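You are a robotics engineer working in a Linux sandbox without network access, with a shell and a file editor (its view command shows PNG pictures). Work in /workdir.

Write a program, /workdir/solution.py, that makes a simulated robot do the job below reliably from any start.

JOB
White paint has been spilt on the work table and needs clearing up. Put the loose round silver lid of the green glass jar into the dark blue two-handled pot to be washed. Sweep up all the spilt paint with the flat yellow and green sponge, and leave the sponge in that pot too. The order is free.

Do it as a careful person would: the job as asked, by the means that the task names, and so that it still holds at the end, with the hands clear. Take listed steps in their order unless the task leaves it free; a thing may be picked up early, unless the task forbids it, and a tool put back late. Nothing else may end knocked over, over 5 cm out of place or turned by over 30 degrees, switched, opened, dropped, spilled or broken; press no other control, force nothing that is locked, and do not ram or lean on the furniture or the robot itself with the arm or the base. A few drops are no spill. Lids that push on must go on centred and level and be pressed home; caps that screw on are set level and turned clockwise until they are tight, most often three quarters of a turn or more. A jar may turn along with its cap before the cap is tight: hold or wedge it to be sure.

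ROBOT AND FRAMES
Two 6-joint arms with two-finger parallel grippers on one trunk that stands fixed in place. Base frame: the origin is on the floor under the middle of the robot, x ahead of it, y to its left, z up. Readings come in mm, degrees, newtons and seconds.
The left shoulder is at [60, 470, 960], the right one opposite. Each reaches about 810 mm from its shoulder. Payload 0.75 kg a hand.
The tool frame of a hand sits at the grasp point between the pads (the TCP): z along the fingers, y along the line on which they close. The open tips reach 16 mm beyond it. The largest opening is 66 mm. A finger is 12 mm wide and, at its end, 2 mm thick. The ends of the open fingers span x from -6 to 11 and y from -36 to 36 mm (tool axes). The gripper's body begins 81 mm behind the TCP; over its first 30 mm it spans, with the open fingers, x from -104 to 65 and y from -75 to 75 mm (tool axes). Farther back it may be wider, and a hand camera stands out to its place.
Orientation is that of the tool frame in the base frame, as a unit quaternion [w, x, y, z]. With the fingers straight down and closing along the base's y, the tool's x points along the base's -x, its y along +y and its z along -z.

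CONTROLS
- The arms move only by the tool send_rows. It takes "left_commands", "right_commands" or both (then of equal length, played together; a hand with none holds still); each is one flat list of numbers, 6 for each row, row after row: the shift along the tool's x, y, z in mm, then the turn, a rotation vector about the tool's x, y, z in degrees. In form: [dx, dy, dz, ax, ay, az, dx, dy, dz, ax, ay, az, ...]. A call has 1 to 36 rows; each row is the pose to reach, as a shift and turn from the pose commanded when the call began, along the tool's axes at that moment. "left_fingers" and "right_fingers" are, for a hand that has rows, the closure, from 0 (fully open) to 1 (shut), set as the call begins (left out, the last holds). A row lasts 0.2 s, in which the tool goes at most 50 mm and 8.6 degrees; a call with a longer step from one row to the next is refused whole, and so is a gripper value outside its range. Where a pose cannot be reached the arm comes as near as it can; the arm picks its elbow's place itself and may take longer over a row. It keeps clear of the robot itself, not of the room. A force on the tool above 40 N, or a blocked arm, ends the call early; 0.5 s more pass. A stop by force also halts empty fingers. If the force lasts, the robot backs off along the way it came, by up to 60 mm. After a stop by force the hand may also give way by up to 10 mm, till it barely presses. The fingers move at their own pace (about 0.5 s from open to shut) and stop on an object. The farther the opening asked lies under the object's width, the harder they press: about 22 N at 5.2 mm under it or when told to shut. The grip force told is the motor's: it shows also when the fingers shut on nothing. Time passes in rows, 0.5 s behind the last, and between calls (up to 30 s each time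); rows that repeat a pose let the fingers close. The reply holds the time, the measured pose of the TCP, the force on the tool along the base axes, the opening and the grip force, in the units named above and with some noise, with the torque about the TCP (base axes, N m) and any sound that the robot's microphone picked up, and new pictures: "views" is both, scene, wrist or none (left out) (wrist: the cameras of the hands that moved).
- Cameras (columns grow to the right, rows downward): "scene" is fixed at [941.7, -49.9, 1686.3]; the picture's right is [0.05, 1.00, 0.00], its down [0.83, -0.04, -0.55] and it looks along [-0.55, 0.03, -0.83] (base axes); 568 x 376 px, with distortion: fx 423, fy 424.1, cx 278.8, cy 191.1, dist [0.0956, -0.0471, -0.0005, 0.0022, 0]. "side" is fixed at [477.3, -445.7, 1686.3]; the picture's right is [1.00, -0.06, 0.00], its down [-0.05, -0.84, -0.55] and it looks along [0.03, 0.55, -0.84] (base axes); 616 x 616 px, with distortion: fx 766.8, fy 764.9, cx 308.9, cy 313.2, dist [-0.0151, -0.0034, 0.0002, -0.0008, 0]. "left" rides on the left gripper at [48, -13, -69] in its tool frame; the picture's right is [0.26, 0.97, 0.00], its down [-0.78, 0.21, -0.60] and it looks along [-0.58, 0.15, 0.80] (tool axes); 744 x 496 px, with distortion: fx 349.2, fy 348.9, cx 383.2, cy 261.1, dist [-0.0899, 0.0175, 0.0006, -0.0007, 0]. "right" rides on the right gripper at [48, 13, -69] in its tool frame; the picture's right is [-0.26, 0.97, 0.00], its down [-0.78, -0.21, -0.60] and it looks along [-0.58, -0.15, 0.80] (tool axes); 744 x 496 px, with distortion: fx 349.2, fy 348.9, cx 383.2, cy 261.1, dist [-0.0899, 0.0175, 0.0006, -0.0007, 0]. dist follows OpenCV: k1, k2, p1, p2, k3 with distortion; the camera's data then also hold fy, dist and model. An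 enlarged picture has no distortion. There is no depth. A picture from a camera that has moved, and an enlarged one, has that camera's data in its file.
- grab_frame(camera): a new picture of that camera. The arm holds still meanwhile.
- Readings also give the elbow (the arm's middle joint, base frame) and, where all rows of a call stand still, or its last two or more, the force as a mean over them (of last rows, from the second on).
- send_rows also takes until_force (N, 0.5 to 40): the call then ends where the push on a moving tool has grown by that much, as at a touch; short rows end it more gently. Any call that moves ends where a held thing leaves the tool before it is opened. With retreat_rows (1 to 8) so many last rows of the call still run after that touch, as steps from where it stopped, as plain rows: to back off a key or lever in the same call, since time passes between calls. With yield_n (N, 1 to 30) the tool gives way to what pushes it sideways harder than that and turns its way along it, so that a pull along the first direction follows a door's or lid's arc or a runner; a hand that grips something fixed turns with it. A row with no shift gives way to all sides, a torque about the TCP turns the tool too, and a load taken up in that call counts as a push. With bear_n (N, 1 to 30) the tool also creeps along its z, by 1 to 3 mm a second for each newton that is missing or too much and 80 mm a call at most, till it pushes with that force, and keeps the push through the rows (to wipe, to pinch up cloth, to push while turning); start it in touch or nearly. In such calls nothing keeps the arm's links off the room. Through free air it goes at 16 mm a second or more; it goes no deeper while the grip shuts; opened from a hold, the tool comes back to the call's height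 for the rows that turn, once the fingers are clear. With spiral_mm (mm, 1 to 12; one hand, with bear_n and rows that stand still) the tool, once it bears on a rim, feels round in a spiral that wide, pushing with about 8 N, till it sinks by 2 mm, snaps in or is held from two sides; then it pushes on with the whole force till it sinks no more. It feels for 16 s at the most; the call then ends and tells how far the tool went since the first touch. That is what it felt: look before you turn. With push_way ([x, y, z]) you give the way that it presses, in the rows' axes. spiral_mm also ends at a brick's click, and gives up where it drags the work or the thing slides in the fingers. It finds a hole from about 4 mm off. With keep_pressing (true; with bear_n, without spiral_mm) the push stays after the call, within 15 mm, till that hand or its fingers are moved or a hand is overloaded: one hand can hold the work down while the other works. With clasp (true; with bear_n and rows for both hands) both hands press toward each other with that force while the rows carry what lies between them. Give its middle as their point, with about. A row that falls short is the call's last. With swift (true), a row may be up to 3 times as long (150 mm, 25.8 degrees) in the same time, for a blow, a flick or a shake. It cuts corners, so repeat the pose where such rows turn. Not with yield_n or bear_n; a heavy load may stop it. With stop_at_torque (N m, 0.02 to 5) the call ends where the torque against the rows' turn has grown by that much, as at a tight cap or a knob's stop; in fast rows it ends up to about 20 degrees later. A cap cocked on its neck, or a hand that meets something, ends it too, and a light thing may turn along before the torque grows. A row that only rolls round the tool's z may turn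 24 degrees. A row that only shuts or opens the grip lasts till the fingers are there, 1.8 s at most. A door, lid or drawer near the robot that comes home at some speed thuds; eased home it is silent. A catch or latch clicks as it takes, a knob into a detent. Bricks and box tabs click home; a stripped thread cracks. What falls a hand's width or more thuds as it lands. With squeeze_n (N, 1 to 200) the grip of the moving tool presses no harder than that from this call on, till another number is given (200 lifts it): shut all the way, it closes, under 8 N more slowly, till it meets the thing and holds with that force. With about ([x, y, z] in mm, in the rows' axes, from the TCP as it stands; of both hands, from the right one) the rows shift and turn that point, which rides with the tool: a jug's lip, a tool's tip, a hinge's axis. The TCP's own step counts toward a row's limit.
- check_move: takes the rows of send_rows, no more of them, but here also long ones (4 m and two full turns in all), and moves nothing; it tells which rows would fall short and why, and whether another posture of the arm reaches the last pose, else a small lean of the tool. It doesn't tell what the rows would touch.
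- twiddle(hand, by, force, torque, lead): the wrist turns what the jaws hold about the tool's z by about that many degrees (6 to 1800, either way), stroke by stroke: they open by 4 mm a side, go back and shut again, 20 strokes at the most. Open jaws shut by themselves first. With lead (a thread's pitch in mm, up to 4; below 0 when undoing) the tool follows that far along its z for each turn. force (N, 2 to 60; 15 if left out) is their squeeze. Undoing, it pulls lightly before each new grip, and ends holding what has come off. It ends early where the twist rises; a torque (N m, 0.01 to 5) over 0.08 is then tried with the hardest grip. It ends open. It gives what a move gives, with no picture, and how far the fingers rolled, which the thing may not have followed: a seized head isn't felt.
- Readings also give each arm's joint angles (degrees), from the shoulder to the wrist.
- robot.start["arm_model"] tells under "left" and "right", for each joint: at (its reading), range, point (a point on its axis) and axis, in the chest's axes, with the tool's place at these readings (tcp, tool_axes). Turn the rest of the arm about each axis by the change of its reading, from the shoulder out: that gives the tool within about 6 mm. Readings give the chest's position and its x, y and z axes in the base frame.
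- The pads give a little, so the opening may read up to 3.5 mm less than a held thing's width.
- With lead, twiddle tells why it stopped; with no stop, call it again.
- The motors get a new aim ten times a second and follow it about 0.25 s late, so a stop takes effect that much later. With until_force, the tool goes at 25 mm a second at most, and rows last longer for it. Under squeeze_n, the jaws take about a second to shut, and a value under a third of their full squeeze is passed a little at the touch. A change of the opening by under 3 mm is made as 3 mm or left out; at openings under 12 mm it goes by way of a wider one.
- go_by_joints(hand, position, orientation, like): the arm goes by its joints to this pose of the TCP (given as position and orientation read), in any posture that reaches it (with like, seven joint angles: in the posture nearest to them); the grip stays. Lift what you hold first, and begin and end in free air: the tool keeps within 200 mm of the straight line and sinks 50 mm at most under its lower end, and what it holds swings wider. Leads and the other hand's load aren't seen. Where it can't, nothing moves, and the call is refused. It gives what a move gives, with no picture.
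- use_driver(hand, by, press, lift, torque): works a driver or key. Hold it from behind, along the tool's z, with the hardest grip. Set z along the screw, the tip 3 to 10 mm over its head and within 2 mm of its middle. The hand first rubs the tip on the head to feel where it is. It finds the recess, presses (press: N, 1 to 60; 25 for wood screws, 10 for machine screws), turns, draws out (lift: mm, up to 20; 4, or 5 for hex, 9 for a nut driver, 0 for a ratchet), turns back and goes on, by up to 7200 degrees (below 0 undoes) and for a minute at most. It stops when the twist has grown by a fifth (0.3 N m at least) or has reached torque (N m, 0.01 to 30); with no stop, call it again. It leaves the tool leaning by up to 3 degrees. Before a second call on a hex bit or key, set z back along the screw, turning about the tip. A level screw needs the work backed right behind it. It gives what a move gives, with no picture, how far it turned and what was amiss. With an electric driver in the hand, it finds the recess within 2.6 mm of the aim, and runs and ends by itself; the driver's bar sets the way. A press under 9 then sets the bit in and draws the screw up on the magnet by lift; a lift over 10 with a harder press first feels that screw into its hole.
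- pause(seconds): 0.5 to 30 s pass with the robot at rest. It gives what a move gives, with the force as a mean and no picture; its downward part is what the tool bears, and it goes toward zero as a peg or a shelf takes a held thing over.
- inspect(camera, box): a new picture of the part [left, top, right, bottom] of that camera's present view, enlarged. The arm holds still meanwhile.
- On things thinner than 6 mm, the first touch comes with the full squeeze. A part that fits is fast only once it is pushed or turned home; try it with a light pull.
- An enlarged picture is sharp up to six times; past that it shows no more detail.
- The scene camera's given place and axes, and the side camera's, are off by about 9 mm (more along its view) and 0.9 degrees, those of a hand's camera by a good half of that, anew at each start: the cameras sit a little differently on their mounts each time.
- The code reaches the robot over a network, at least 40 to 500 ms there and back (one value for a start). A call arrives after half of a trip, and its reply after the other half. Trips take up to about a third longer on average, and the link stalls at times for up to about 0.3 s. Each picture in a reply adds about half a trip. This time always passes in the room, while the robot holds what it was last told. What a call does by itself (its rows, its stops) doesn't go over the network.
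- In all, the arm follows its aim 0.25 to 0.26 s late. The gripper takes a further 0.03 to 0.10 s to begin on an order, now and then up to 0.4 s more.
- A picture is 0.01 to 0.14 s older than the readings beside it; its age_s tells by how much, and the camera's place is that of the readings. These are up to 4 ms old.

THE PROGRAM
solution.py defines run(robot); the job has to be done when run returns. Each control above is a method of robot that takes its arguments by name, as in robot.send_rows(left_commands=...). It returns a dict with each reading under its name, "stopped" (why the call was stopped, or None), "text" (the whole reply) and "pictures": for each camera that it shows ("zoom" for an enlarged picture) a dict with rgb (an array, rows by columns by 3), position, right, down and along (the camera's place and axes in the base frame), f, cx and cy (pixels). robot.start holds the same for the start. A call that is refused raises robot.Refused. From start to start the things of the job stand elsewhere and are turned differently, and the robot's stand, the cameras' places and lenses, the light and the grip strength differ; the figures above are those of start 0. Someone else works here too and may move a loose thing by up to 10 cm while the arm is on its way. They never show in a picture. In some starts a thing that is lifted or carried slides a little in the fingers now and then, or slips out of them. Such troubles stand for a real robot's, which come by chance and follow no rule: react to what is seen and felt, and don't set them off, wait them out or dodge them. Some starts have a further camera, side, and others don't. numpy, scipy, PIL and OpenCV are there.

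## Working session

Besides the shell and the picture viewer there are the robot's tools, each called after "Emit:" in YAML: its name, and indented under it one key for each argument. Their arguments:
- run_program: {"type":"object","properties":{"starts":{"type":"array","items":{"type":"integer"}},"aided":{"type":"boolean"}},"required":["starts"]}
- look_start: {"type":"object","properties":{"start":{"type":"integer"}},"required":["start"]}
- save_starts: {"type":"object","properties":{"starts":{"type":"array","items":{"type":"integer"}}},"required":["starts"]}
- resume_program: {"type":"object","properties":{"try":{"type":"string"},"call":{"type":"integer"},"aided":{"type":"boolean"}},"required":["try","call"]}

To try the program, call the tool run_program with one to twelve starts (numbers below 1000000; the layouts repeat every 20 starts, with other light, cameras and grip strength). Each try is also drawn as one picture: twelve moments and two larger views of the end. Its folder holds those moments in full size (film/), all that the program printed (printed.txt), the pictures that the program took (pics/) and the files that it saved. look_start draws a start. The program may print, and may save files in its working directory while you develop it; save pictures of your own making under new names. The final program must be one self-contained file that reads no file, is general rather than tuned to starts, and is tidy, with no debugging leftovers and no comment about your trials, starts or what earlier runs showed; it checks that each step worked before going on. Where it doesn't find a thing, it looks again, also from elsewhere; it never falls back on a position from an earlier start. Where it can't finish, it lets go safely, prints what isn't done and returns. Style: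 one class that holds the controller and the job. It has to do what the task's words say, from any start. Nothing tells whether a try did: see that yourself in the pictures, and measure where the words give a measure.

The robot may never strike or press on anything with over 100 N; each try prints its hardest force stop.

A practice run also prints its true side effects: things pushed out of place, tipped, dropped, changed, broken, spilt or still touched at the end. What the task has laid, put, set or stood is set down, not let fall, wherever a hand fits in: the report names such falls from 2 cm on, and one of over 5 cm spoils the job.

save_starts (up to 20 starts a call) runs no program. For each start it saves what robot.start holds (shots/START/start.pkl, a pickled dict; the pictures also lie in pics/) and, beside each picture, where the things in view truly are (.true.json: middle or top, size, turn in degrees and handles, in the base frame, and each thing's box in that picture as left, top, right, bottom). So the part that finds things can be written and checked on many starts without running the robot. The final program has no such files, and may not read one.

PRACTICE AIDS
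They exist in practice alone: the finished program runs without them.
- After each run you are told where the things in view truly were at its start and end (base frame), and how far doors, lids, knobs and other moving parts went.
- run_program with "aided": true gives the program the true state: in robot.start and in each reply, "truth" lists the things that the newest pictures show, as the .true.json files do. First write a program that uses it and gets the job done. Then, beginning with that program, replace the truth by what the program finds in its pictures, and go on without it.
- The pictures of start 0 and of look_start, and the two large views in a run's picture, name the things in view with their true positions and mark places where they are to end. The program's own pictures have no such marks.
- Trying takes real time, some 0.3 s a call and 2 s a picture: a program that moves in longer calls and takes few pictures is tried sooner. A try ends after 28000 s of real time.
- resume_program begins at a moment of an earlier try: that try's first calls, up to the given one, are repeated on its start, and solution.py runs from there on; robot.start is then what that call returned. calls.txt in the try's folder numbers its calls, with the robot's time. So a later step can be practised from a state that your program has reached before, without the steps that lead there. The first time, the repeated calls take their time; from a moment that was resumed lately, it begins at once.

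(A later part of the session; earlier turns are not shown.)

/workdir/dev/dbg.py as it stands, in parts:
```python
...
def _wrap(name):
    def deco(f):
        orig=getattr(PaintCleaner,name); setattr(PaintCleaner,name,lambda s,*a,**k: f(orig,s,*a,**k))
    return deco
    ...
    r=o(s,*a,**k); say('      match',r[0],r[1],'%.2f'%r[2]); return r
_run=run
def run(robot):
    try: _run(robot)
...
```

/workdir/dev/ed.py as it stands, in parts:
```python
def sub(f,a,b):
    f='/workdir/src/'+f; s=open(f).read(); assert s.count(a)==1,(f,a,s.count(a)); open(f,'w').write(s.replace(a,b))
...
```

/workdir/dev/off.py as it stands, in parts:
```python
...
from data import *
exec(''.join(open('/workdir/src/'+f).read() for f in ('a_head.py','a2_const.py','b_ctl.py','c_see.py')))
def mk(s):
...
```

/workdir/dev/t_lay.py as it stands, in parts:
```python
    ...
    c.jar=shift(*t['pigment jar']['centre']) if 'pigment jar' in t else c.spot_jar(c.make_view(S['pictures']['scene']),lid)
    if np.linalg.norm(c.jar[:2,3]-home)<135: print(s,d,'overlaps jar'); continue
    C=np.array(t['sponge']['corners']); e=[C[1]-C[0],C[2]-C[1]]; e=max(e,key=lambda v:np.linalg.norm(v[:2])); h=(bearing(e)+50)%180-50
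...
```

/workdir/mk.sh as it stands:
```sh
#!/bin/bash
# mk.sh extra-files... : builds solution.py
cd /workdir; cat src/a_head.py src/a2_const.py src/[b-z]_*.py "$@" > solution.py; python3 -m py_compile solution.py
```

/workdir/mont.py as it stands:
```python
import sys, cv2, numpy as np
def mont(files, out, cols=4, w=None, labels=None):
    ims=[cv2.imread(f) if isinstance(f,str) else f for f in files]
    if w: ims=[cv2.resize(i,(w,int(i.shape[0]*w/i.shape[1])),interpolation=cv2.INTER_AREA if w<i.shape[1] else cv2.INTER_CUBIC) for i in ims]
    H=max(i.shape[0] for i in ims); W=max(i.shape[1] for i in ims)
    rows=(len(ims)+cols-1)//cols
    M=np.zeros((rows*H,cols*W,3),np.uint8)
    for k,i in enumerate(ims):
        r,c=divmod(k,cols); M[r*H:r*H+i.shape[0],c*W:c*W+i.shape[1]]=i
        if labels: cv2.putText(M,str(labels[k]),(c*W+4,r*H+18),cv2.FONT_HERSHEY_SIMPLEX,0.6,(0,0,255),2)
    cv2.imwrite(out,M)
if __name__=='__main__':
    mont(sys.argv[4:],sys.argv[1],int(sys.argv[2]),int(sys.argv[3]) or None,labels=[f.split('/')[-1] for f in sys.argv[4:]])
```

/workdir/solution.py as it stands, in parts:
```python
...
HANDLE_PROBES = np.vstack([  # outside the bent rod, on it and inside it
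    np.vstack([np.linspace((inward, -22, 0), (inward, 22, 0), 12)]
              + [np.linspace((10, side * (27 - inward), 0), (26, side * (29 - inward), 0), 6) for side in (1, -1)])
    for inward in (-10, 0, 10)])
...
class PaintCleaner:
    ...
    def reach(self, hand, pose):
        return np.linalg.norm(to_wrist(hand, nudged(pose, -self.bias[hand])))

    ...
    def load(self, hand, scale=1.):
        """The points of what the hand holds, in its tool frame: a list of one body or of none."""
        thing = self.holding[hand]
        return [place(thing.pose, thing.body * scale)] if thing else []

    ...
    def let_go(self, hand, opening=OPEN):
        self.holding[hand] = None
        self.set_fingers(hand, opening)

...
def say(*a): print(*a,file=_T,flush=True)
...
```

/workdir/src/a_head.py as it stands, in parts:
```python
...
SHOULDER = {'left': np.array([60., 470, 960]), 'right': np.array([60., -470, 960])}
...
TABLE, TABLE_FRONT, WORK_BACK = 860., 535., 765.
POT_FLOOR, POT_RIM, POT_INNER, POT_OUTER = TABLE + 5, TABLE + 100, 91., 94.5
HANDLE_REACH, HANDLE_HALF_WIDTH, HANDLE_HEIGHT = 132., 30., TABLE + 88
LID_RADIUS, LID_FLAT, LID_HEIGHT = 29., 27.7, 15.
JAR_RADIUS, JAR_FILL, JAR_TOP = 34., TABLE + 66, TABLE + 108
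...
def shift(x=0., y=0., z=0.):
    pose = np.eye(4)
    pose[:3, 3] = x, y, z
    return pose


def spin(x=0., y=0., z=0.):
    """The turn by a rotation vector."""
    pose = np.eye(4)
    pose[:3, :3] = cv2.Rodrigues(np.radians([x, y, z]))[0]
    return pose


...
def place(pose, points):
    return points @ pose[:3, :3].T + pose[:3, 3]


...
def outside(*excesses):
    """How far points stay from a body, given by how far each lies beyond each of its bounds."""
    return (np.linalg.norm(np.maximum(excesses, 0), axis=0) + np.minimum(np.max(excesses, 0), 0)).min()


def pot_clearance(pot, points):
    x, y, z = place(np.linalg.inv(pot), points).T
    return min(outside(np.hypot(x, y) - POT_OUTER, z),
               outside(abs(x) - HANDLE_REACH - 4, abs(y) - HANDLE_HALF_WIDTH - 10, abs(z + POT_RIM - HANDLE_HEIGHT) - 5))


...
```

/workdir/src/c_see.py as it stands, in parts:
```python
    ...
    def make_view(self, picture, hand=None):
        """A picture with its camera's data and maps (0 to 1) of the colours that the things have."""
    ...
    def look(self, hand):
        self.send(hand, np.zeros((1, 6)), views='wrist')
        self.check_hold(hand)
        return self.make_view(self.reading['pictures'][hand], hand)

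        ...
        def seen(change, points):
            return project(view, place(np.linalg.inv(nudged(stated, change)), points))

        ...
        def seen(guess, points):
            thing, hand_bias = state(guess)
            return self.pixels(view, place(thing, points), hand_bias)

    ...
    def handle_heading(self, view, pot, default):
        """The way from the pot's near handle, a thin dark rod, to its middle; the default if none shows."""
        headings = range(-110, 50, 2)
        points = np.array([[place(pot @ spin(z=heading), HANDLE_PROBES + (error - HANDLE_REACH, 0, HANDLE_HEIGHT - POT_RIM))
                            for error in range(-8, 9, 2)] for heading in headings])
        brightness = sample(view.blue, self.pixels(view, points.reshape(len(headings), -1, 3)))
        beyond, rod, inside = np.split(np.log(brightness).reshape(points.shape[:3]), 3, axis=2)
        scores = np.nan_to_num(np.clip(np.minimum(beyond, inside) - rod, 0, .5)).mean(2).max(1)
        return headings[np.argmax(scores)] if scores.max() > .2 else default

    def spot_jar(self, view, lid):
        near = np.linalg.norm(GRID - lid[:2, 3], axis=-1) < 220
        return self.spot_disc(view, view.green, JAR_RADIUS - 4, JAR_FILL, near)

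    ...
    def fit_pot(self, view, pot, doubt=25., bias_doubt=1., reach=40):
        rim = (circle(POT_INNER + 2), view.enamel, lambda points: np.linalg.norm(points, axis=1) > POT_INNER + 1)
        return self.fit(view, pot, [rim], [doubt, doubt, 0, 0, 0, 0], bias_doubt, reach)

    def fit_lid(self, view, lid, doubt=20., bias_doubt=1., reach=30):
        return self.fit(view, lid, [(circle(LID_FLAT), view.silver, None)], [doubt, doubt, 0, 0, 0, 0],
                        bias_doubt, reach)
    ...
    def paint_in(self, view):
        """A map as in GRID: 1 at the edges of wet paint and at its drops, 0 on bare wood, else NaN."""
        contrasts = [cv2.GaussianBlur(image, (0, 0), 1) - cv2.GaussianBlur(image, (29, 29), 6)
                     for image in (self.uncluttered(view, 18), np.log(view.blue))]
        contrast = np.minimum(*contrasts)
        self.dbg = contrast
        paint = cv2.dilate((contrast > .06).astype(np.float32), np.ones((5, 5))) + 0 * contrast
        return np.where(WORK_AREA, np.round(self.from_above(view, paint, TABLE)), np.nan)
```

```bash
cd /workdir && cat src/f_lid.py src/g_pot.py src/h_job.py src/z_run.py
```

```text
    # ---- The lid

    def pick_lid(self):
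        hand = 'left'
        self.lid = lid = self.locate(hand, 'lid', self.spot_lid, self.fit_lid)
        heading = bearing(lid[:3, 3] - SHOULDER[hand])

        def grasp(turn, tilt, back=0.):
            return (lid @ shift(z=back / 2 - LID_HEIGHT / 2) @ pointing(heading + turn, tilt)
                    @ shift(-3, 0, -12.5 - back))

        way = min(product(range(-60, 61, 10), range(5, 46, 5)), key=lambda way: (
            self.awkwardness(hand, [grasp(*way, back) for back in (0, 35)])
            + abs(way[0]) / 30 + abs(way[1] - 35) / 10))
        for _ in range(3):
            self.travel(hand, grasp(*way, 35))
            self.home_in(hand, 'lid', lid, self.fit_lid, self.spot_lid, bias_doubt=.7)
            if np.linalg.norm(step_between(self.pose(hand), grasp(*way, 35))[:3]) < 8:
                break
        self.move(hand, grasp(*way, 20), grasp(*way), pace=8.)
        if abs(self.pose(hand)[2, 3] - grasp(*way)[2, 3]) > 2:
            self.move(hand, grasp(*way), pace=4.)
        held = np.linalg.solve(self.pose(hand), lid)
        self.set_fingers(hand, 0.)
        if abs(self.reading[hand + '_grip_width'] - 2 * LID_RADIUS) > 6:
            raise RuntimeError('the fingers missed the lid')
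        self.take_on(hand, 'lid', LID_BODY, shift(y=-held[1, 3]) @ held)
        self.lid = None
        self.lift(hand, 30)


    # ---- The pot

    def confirm_pot(self, hand):
        """Checks on the pot, by the part of its rim that a hand close by sees."""
        self.home_in(hand, 'pot', self.pot, self.fit_pot, doubt=6., bias_doubt=.5, reach=30)

    def handle_grasp(self, way, back=0.):
        """A hand with the bar of the near handle between its fingertips."""
        tilt, lean, roll = way
        return (self.pot @ shift(-HANDLE_REACH, lean / 5, HANDLE_HEIGHT - POT_RIM) @ pointing(0, tilt, lean, roll)
                @ shift(-3, 0, -5 - back))

    def handle_way(self, hand, goal):
        """The best way for a hand to take the handle and slide the pot to the goal, and its cost."""
        def cost(way):
            grasp = self.handle_grasp(way)
            poses = [self.handle_grasp(way, 45), grasp, shift(*goal - self.pot[:2, 3]) @ grasp]
            return self.stretch(hand, poses) + np.hypot(*way[:2]) / 10 + abs(arm_joints(hand, grasp)[5]) / 50

        way = min(product(range(0, 61, 5), range(-40, 41, 5), (90, -90)), key=cost)
        return way, cost(way)

    def slide_pot(self, goal):
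        """Slides the pot by its near handle until its middle is at the goal; the left hand does it if it is free."""
        hand = 'right' if self.holding['left'] else 'left'
        if self.handle_way(hand, goal)[1] > 25:
            self.set_aside('left')
            raise RuntimeError(f'the {hand} hand does not reach the handle')
        if hand == 'right':
            self.find_pot()
        way, _ = self.handle_way(hand, goal)
        say('way', hand, way, _, goal)
        self.set_fingers(hand, 34.)
        self.travel(hand, self.handle_grasp(way, 45))
        self.confirm_pot(hand)
        self.move(hand, self.handle_grasp(way, 35), self.handle_grasp(way), pace=8.)
        self.set_fingers(hand, 0.)
        if not self.grips_something(hand):
            raise RuntimeError('the fingers missed the handle')
        if self.pot_home is None:
            self.pot_home = self.pot[:2, 3]
        slide = shift(*goal - self.pot[:2, 3])
        self.move(hand, slide @ self.pose(hand), pace=6.)
        self.pot = slide @ self.pot
        self.back_off(hand)
        self.find_pot()

    def draw_pot_near(self, needed=None):
        """Slides the pot to where the left hand reaches its floor, as far as the lid and the jar allow.

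        It also goes clear of the needed points, if there are any.
        """
        start = self.pot[:2, 3]
        neighbours = [(thing[:2, 3], POT_OUTER + room)
                      for thing, room in ((self.lid, LID_RADIUS + 25), (self.jar, JAR_RADIUS + 30)) if thing is not None]

        def cost(goal):
            way = np.linspace(start, goal, 8)[1:]
            crowding = sum(max(0, room - np.linalg.norm(way - thing, axis=1).min()) for thing, room in neighbours)
            lack = max(0, np.linalg.norm(goal - SHOULDER['left'][:2]) - NEAR_ENOUGH)
            if needed is not None:
                lack += 2 * max(0, 28 - pot_clearance(shift(*goal - start) @ self.pot, needed))
            return lack + 5 * crowding + np.linalg.norm(goal - start) / 4

        goals = product(np.arange(TABLE_FRONT + 55, WORK_BACK - 50, 8), self.pot_least_y + np.arange(0, 250, 5))
        goal = min(np.array(list(goals)), key=cost)
        if cost(start) - cost(goal) > 12:
            self.slide_pot(goal)

    def sinking_room(self, points, margin=7.):
        """How far points can sink till they rest in the pot or come near its rim, a handle or the table."""
        x, y, _ = place(np.linalg.inv(self.pot), points).T
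        radius = np.hypot(x, y)
        on_lid = self.lid_spot is not None and np.hypot(x - self.lid_spot[0], y - self.lid_spot[1]) < LID_RADIUS + margin
        floors = np.select([radius < POT_INNER - margin, radius < POT_OUTER + margin,
                            (abs(x) < HANDLE_REACH + 4 + margin) & (abs(y) < HANDLE_HALF_WIDTH + 4 + margin)],
                           [POT_FLOOR + LID_HEIGHT * on_lid, POT_RIM + margin, HANDLE_HEIGHT + 4 + margin],
                           TABLE + margin)
        return (points[:, 2] - floors).min()

    def facing_pot(self):
        """The pot's middle, with the x axis pointing away from the left shoulder."""
        return shift(*self.pot[:3, 3]) @ spin(z=bearing(self.pot[:3, 3] - SHOULDER['left']))

    def lowest_release(self, opening, most_lean):
        """The pose of the left hand that brings what it holds lowest into the pot."""
        [load] = self.load('left')
        shape = self.shape('left', opening)
        frame = self.facing_pot()

        def release(way):
            pose = frame @ shift(*way[:2]) @ pointing(*way[2:])
            return shift(z=-self.sinking_room(place(pose, shape))) @ pose

        def cost(way):
            pose = release(way)
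            points = place(pose, load)
            crowding = max(0, np.linalg.norm(points[:, :2] - self.pot[:2, 3], axis=1).max() - POT_INNER + 12)
            return points[:, 2].mean() + 5 * crowding + self.stretch('left', [pose]) + np.hypot(way[2], way[4]) / 5

        bounds = [(-60, 60), (-60, 60), (-45, 45), (10, 65), (-most_lean, most_lean)]
        return release(differential_evolution(cost, bounds, seed=0, maxiter=80, tol=0, polish=False).x)

    def set_into_pot(self, opening, most_lean):
        """Sets what the left hand holds down in the pot."""
        hand = 'left'
        self.draw_pot_near()
        self.make_room(hand)
        self.travel(hand, self.facing_pot() @ shift(-40, 0, 90) @ pointing(0, 40))
        self.confirm_pot(hand)
        release = self.lowest_release(opening, most_lean)
        points = place(release, self.load(hand)[0])
        if points[:, 2].min() > POT_FLOOR + 30:
            raise RuntimeError('the floor of the pot is out of reach')
        self.move(hand, *[hoisted(hand, release, height) for height in (120, 55, 15)], pace=12.)
        self.move(hand, release, pace=4.)
        self.look(hand)
        say('release', self.holding[hand].name, points.mean(0), points[:, 2].min(), 'reach %.0f' % self.reach(hand, release), 'D %.0f' % np.linalg.norm(self.pot[:2, 3] - SHOULDER[hand][:2]))
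        self.let_go(hand, opening)
        self.look(hand)
        self.move(hand, *[hoisted(hand, release, height) for height in (55, 125)], pace=12.)
        self.let_go(hand)
        self.find_pot()

    # ---- The job

    def put_lid_in_pot(self):
        if self.holding['left'] or self.lid_in_pot() is None:
            if not self.holding['left']:
                self.lid = self.locate('left', 'lid', self.spot_lid, self.fit_lid)
                self.draw_pot_near()
                self.pick_lid()
            self.set_into_pot(OPEN, 25.)
        lid = self.lid_in_pot()
        if lid is None:
            raise RuntimeError('the lid does not show in the pot')
        self.lid_spot = np.linalg.solve(self.pot, lid)[:2, 3]

    def clear_up_paint(self):
        if self.paint is None:
            self.paint = self.find_paint()
        if not self.holding['right']:
            self.pick_sponge()
        clean_looks = 0
        for _ in range(7):
            self.wipe(self.paint)
            drops = self.paint_left(330. + 50 * clean_looks)
            say('drops', len(drops), self.paint.min(0), self.paint.max(0))
            clean_looks = 0 if len(drops) else clean_looks + 1
            if clean_looks == 2:
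                return
            self.paint = np.vstack([self.paint, drops])
        raise RuntimeError('drops of paint are left')

    def put_sponge_in_pot(self):
        if self.sponge_in_pot():
            return
        if not self.holding['left']:
            if not self.holding['right']:
                self.pick_sponge()
            self.draw_pot_near()
            self.hand_over()
        self.set_into_pot(50., 1.)
        if not self.sponge_in_pot():
            raise RuntimeError('the sponge does not show in the pot')

    def put_pot_back(self):
        if self.pot_home is None:
            return
        for _ in range(3):
            if np.linalg.norm(self.pot[:2, 3] - self.pot_home) < 20:
                return
            self.slide_pot(self.pot_home)
        raise RuntimeError('the pot does not follow the hand')

    def set_aside(self, hand):
        """Sets whatever a hand still holds down on a free part of the table."""
        if not self.holding[hand]:
            return
        spots = [self.over_table(hand, np.sign(SHOULDER[hand][1]) * y, 2) for y in (380, 420, 340, 300, 460, 260)]
        spot = max(spots, key=lambda pose: min(30, self.clearance(place(pose, self.shape(hand)))))
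        self.travel(hand, hoisted(hand, spot, 30))
        self.move(hand, spot, pace=6.)
        self.let_go(hand)
        self.back_off(hand)

    def withdraw(self):
        for hand in SHOULDER:
            self.travel(hand, self.rest_pose(hand))

    def attempt(self, step):
        """Runs a step until it works, four times at most, and tells whether it did."""
        troubles = (RuntimeError, self.robot.Refused)
        remedies = [partial(remedy, hand) for remedy in (self.back_off, self.unwind) for hand in SHOULDER]
        remedies += [partial(self.set_aside, 'right'), self.find_pot]
        for _ in range(4):
            try:
                step()
                return True
            except troubles as trouble:
                print(f'Trouble: {trouble}.')
                say('TROUBLE', trouble)
            for remedy in remedies:
                with suppress(*troubles):
                    remedy()
        return False

    def do_job(self):
        if not self.attempt(self.find_pot):
            print('Not done: nothing, as the pot is not to be seen.')
            return
        steps = {'the lid is not in the pot': self.put_lid_in_pot,
                 'the lid is not let go': partial(self.set_aside, 'left'),
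                 'the paint is not all swept up': self.clear_up_paint,
                 'the sponge is not in the pot': self.put_sponge_in_pot,
                 'the sponge is not let go': partial(self.set_aside, 'left'),
                 'the pot is not back in its place': self.put_pot_back,
                 'the hands are not clear of the work': self.withdraw}
        lacks = [lack for lack, step in steps.items() if not self.attempt(step)]
        print(f'Not done: {"; ".join(lacks)}.' if lacks else 'The job is done.')


def run(robot):
    PaintCleaner(robot).do_job()
```

```bash
cd /workdir && python3 - <<'E'
s=open('dev/t_lay.py').read()
s=s.replace("""    if np.linalg.norm(c.jar[:2,3]-home)<135""","""    if c.jar is None and 'side' in S['pictures']: c.jar=c.spot_jar(c.make_view(S['pictures']['side']),lid)
    if c.jar is None: c.jar=shift(2000,2000,900)
    if np.linalg.norm(c.jar[:2,3]-home)<135""")
open('dev/t_lay.py','w').write(s)
E
head -30 dev/off2.py; time python3 -m dev.t_lay 0,0 68,40 2>&1 | tail -50
```

```text
import sys,time,pickle,glob; sys.path.insert(0,'/workdir')
exec(''.join(open(f).read() for f in ['/workdir/src/a_head.py','/workdir/src/a2_const.py']+sorted(glob.glob('/workdir/src/[b-y]_*.py'))))
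from mont import mont
np.set_printoptions(suppress=True, precision=1, linewidth=200)
ST=pickle.load(open('/workdir/shots/0/start.pkl','rb'))
def load(run): return pickle.load(open('/workdir/runs/%s/log.pkl'%run,'rb'))
def at(e):
    c=PaintCleaner(SimpleNamespace(start=ST)); c.reading=e['reading']; c.bias={h:b.copy() for h,b in e['bias'].items()}; c.mount=e['mount']; c.pot=e['pot']; c.holding=e['holding']
    for k,v in e.get('more',{}).items(): setattr(c,k,v)
    return c,c.make_view(e['pic'],e['hand'])
def truth(e,name): return ([t for t in e['reading'].get('truth',[]) if t['name']==name]+[None])[0]
def gray(m): return cv2.cvtColor(np.nan_to_num(m*255,nan=90).clip(0,255).astype('uint8'),cv2.COLOR_GRAY2BGR)
0 jar [718 226] l(590,32)c3 s30 j103 | r(590,97)c5 s45 j53 D648 | awk0 | D648 | l(611,17)c3 s30 j53
0 jar [718 226] l(590,17)c3 s30 j44 | r(590,97)c5 s30 j53 D648 | awk0 | D648 | l(679,57)c3 s72 j41
1 jar [752 320] l(590,80)c3 s26 j139 | D658 | l(606,125)c1 s28 j115 awk0 | D645 | l(655,70)c3 s29 j115
1 jar [752 320] l(590,75)c4 s23 j83 | D661 | l(606,125)c1 s23 j115 awk0 | D645 | l(723,110)c3 s73 j83
2 jar [666 418] l(590,79)c3 s17 j218 | D658 | l(590,104)c1 s42 j194 awk0 | D644 | l(643,54)c3 s17 j194
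2 jar [666 418] l(590,79)c4 s42 j198 | D658 | l(590,104)c1 s42 j194 awk0 | D644 | l(711,94)c3 s61 j190
3 jar [684 308] l(606,125)c2 s16 j61 | D645 | awk0 | D645 | l(655,120)c2 s16 j61
3 jar [684 308] l(606,120)c3 s14 j24 | D648 | awk0 | D648 | l(723,160)c3 s14 j24
4 jar [732 348] l(590,80)c3 s33 j165 | D658 | l(590,105)c1 s43 j152 awk0 | D643 | l(636,70)c2 s33 j152
4 jar [732 348] l(590,75)c3 s38 j111 | D661 | l(590,105)c1 s38 j152 awk0 | D643 | l(704,110)c3 s68 j111
5 jar [2000 2000] l(590,80)c3 s33 j2223 | D658 | l(590,105)c1 s43 j2233 awk0 | D643 | l(655,70)c3 s33 j2223
5 jar [2000 2000] l(590,75)c4 s38 j2152 | D661 | l(590,105)c1 s38 j2233 awk0 | D643 | l(723,110)c3 s68 j2152
6 jar [598 448] l(590,80)c3 s22 j239 | D658 | l(590,100)c1 s43 j219 awk0 | D646 | l(655,70)c3 s22 j219
6 jar [598 448] l(590,75)c4 s38 j230 | D661 | l(590,100)c1 s38 j219 awk0 | D646 | l(723,110)c3 s56 j217
7 jar [694 394] l(590,82)c3 s33 j196 | D656 | l(590,102)c1 s45 j181 awk0 | D645 | l(682,67)c3 s34 j181
7 jar [694 394] l(590,77)c4 s40 j163 | D659 | l(590,102)c1 s40 j181 awk0 | D645 | l(750,107)c4 s65 j160
8 jar [634 324] l(590,81)c2 s34 j118 | D657 | l(590,101)c2 s44 j98 awk0 | D645 | l(639,71)c2 s34 j98
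8 jar [634 324] l(590,71)c3 s34 j96 | D663 | l(590,101)c2 s34 j98 awk0 | D645 | l(707,111)c3 s64 j89
9 jar [730 350] l(590,80)c3 s25 j161 | D658 | l(598,115)c1 s34 j141 awk0 | D644 | l(655,70)c3 s25 j141
9 jar [730 350] l(590,75)c4 s29 j111 | D661 | l(598,115)c1 s29 j141 awk0 | D644 | l(723,110)c3 s67 j111
10 jar [674 378] l(590,29)c4 s20 j230 | r(590,99)c5 s43 j162 D646 | awk0 | D646 | l(634,4)c4 s20 j162
10 jar [674 378] l(590,29)c4 s43 j206 | r(590,99)c5 s43 j162 D646 | awk0 | D646 | l(702,44)c4 s63 j162
11 jar [2000 2000] l(590,80)c3 s33 j2223 | D658 | l(590,105)c1 s43 j2233 awk0 | D643 | l(655,70)c3 s33 j2223
11 jar [2000 2000] l(590,75)c4 s38 j2152 | D661 | l(590,105)c1 s38 j2233 awk0 | D643 | l(723,110)c3 s68 j2152
12 jar [612 404] l(590,78)c2 s31 j198 | D659 | l(598,113)c1 s31 j162 awk0 | D645 | l(644,73)c2 s32 j162
12 jar [612 404] l(590,73)c3 s26 j179 | D662 | l(598,113)c2 s26 j162 awk0 | D645 | l(712,113)c3 s67 j162
13 jar [648 364] l(590,80)c3 s25 j161 | D658 | l(590,110)c1 s43 j132 awk0 | D640 | l(655,70)c3 s25 j132
13 jar [648 364] l(590,75)c4 s38 j136 | D661 | l(590,110)c1 s38 j132 awk0 | D640 | l(723,110)c3 s60 j125
14 jar [2000 2000] l(590,80)c3 s35 j2223 | D658 | l(590,105)c1 s37 j2233 awk0 | D643 | l(655,70)c3 s35 j2223
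14 jar [2000 2000] l(590,75)c4 s32 j2152 | D661 | l(590,105)c1 s32 j2233 awk0 | D643 | l(723,110)c3 s62 j2152
15 jar [672 398] l(590,80)c3 s28 j198 | D658 | l(590,105)c1 s41 j175 awk0 | D643 | l(655,70)c3 s28 j175
15 jar [672 398] l(590,75)c4 s36 j163 | D661 | l(590,105)c1 s36 j175 awk0 | D643 | l(723,110)c3 s66 j161
16 jar [628 306] l(590,80)c3 s25 j100 | D658 | l(598,110)c1 s31 j69 awk0 | D647 | l(655,70)c3 s25 j69
16 jar [628 306] l(590,75)c4 s26 j85 | D661 | l(598,110)c1 s26 j69 awk0 | D647 | l(723,110)c3 s61 j67
17 jar [610 360] l(590,80)c3 s33 j152 | D658 | l(590,105)c1 s43 j127 awk0 | D643 | l(655,70)c3 s33 j127
17 jar [610 360] l(590,75)c4 s38 j142 | D661 | l(590,105)c1 s38 j127 awk0 | D643 | l(723,110)c3 s68 j125
18 jar [604 410] l(590,80)c3 s33 j201 | D658 | l(590,105)c1 s43 j176 awk0 | D643 | l(655,70)c3 s33 j176
18 jar [604 410] l(590,75)c4 s38 j191 | D661 | l(590,105)c1 s38 j176 awk0 | D643 | l(723,110)c3 s68 j175
19 jar [606 402] l(590,78)c3 s37 j195 | D659 | l(590,103)c1 s41 j170 awk0 | D644 | l(668,73)c3 s37 j170
19 jar [606 402] l(590,78)c4 s41 j182 | D659 | l(590,103)c1 s41 j170 awk0 | D644 | l(736,113)c3 s66 j168
real	0m55.196s
user	0m54.205s
sys	0m0.961s
```

```bash
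cd /workdir && cat dev/ed.py && python3 - <<'E'
from dev.ed import *
import re
for f in ('g_pot.py','e_sponge.py','h_job.py'):
    s=open('src/'+f).read()
    s=''.join(l for l in s.splitlines(True) if not l.strip().startswith('say('))
    open('src/'+f,'w').write(s)
sub('c_see.py',"""        self.dbg = contrast
""","")
sub('c_see.py',"""bias_doubt, reach)


    def fit_free_end""","""bias_doubt, reach)

    def fit_free_end""")
sub('g_pot.py',"""        self.look(hand)
        self.let_go(hand, opening)
        self.look(hand)
""","""        self.let_go(hand, opening)
""")
E
./mk.sh; awk 'length>120{print FILENAME": "FNR": "length}' src/*.py; python3 -m pyflakes solution.py 2>&1 | head; python3 -m pycodestyle --max-line-length=120 solution.py 2>&1 | head -20; cat dev/fault.py dev/pick.py
```

```text
def sub(f,a,b):
    f='/workdir/src/'+f; s=open(f).read(); assert s.count(a)==1,(f,a,s.count(a)); open(f,'w').write(s.replace(a,b))
def cut(f,a,b,new):
    f='/workdir/src/'+f; s=open(f).read(); i=s.index(a); j=s.index(b,i) if b else len(s); open(f,'w').write(s[:i]+new+s[j:])
src/a_head.py: 123: 121
src/c_see.py: 179: 124
src/g_pot.py: 55: 121
src/g_pot.py: 74: 121
python3.13: No module named pyflakes
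python3.13: No module named pycodestyle

# ======== fault injection: the fingers open for a moment in mid-move
_F={}
_PLAN=[('left','lid',1,.9),('left','lid',2,.5),('left','lid',2,.75),('right','sponge',1,.9),('right','sponge',2,.6),('right','sponge',4,.6),('right','sponge','handover',.9),('left','sponge',1,.3),('left','sponge',1,.9)]
@_wrap('take_on')
def _(o,s,*a): o(s,*a); _F['n']=0
@_wrap('hand_over')
def _(o,s): _F['ho']=0; return o(s)
@_wrap('send')
def _(o,s,h,rows,closure=None,**k):
    if 'plan' not in _F:
        _F['plan']=_PLAN[_PICK(s.robot.start)]; print('fault',_F['plan'])
    hand,name,when,share=_F['plan']; t=s.holding[h]
    if closure is not None: _F[h]=closure
    if not _F.get('done') and h==hand and t and t.name==name and len(rows)>4 and closure is None:
        _F['n']+=1
        if 'ho' in _F: _F['ho']+=1
        if _F['n']==when or (when=='handover' and _F.get('ho')==2):
            _F['done']=1; o(s,h,rows[:max(1,int(share*len(rows)))])
            print('dropped at',s.pose(h)[:3,3].round()); say('DROP')
            o(s,h,np.zeros((3,6)),max(0,1-(s.reading[h+'_grip_width']+25)/66)); o(s,h,np.zeros((4,6)),_F[h])
            g=s.robot.grab_frame(camera='scene')
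            for u in g.get('truth',[]):
                if u['name'] in('jar lid','sponge'): say('LIES',u)
            cv2.imwrite('drop.jpg',g['pictures']['scene']['rgb'][...,::-1])
            return False
    return o(s,h,rows,closure,**k)
import os as _os, re as _re
def _PICK(start):
    m=_re.search(r'start(\d+)',_os.getcwd()); say('cwd',_os.getcwd())
    return (int(m.group(1)) if m else int(start['left_position'][0]*10))%len(_PLAN)
```

```bash
cd /workdir && python3 - <<'E'
from dev.ed import *
sub('a_head.py',"""    return min(outside(np.hypot(x, y) - POT_OUTER, z),
               outside(abs(x) - HANDLE_REACH - 4, abs(y) - HANDLE_HALF_WIDTH - 10, abs(z + POT_RIM - HANDLE_HEIGHT) - 5))""",
"""    return min(outside(np.hypot(x, y) - POT_OUTER, z),
               outside(abs(x) - HANDLE_REACH - 4, abs(y) - HANDLE_HALF_WIDTH - 10, abs(z + HANDLE_DROP) - 5))""")
sub('a_head.py',"HANDLE_REACH, HANDLE_HALF_WIDTH, HANDLE_HEIGHT = 132., 30., TABLE + 88","HANDLE_REACH, HANDLE_HALF_WIDTH, HANDLE_DROP = 132., 30., 12.  # from the middle of the rim")
sub('c_see.py',"""        points = np.array([[place(pot @ spin(z=heading), HANDLE_PROBES + (error - HANDLE_REACH, 0, HANDLE_HEIGHT - POT_RIM))
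""","""        points = np.array([[place(pot @ spin(z=heading), HANDLE_PROBES + (error - HANDLE_REACH, 0, -HANDLE_DROP))
""")
sub('g_pot.py',"HANDLE_HEIGHT - POT_RIM)","-HANDLE_DROP)")
sub('g_pot.py',"HANDLE_HEIGHT + 4 + margin","POT_RIM - HANDLE_DROP + 4 + margin")
sub('g_pot.py',"""        neighbours = [(thing[:2, 3], POT_OUTER + room)
                      for thing, room in ((self.lid, LID_RADIUS + 25), (self.jar, JAR_RADIUS + 30)) if thing is not None]
""","""        rooms = ((self.lid, LID_RADIUS + 25), (self.jar, JAR_RADIUS + 30))
        neighbours = [(thing[:2, 3], POT_OUTER + room) for thing, room in rooms if thing is not None]
""")
sub('g_pot.py',"""        on_lid = self.lid_spot is not None and np.hypot(x - self.lid_spot[0], y - self.lid_spot[1]) < LID_RADIUS + margin
""","""        on_lid = self.lid_spot is not None and np.linalg.norm(np.c_[x, y] - self.lid_spot, axis=1) < LID_RADIUS + margin
""")
sub('h_job.py',"troubles = (RuntimeError, self.robot.Refused)","troubles = (RuntimeError, ValueError, cv2.error, self.robot.Refused)")
sub('h_job.py',"print('Not done: nothing, as the pot is not to be seen.')","print('Not done: the whole job, as the pot is not to be seen.')")
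s=open('dev/dbg.py').read()
s=s.replace("_run=run\n","""@_wrap('paint_left')
def _(o,s,*a):
    r=o(s,*a); say('drops',len(r),s.paint.min(0),s.paint.max(0)); return r
@_wrap('lowest_release')
def _(o,s,*a):
    r=o(s,*a); p=place(r,s.load('left')[0]); say('release',s.holding['left'].name,p.mean(0),p[:,2].min(),'reach %.0f'%s.reach('left',r),'D %.0f'%np.linalg.norm(s.pot[:2,3]-SHOULDER['left'][:2])); return r
@_wrap('slide_pot')
def _(o,s,g): say('way slide',s.pot[:2,3],g); return o(s,g)
_print=print
def print(*a,**k):
    _print(*a,**k)
    if 'file' not in k: say('TROUBLE' if str(a[0]).startswith('Trouble') else 'PRINT',*a)
_run=run
""",1)
open('dev/dbg.py','w').write(s)
E
grep -n HANDLE_HEIGHT src/*.py dev/*.py | head; awk 'length>120{print FILENAME": "FNR": "length}' src/*.py; ./mk.sh; python3 - <<'E'
import ast,re
s=open('/workdir/solution.py').read(); t=ast.parse(s)
names=[]
for n in ast.walk(t):
    if isinstance(n,ast.FunctionDef): names.append(n.name)
    if isinstance(n,ast.alias): names.append(n.asname or n.name)
    if isinstance(n,ast.Name) and isinstance(n.ctx,ast.Store): names.append(n.id)
    if isinstance(n,ast.Attribute) and isinstance(n.ctx,ast.Store): names.append(n.attr)
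for n in sorted(set(names)):
    if len(re.findall(r'\b%s\b'%n,s))<2: print('unused',n)
E
./mk.sh dev/dbg.py
```

```text
unused __init__
unused run
```

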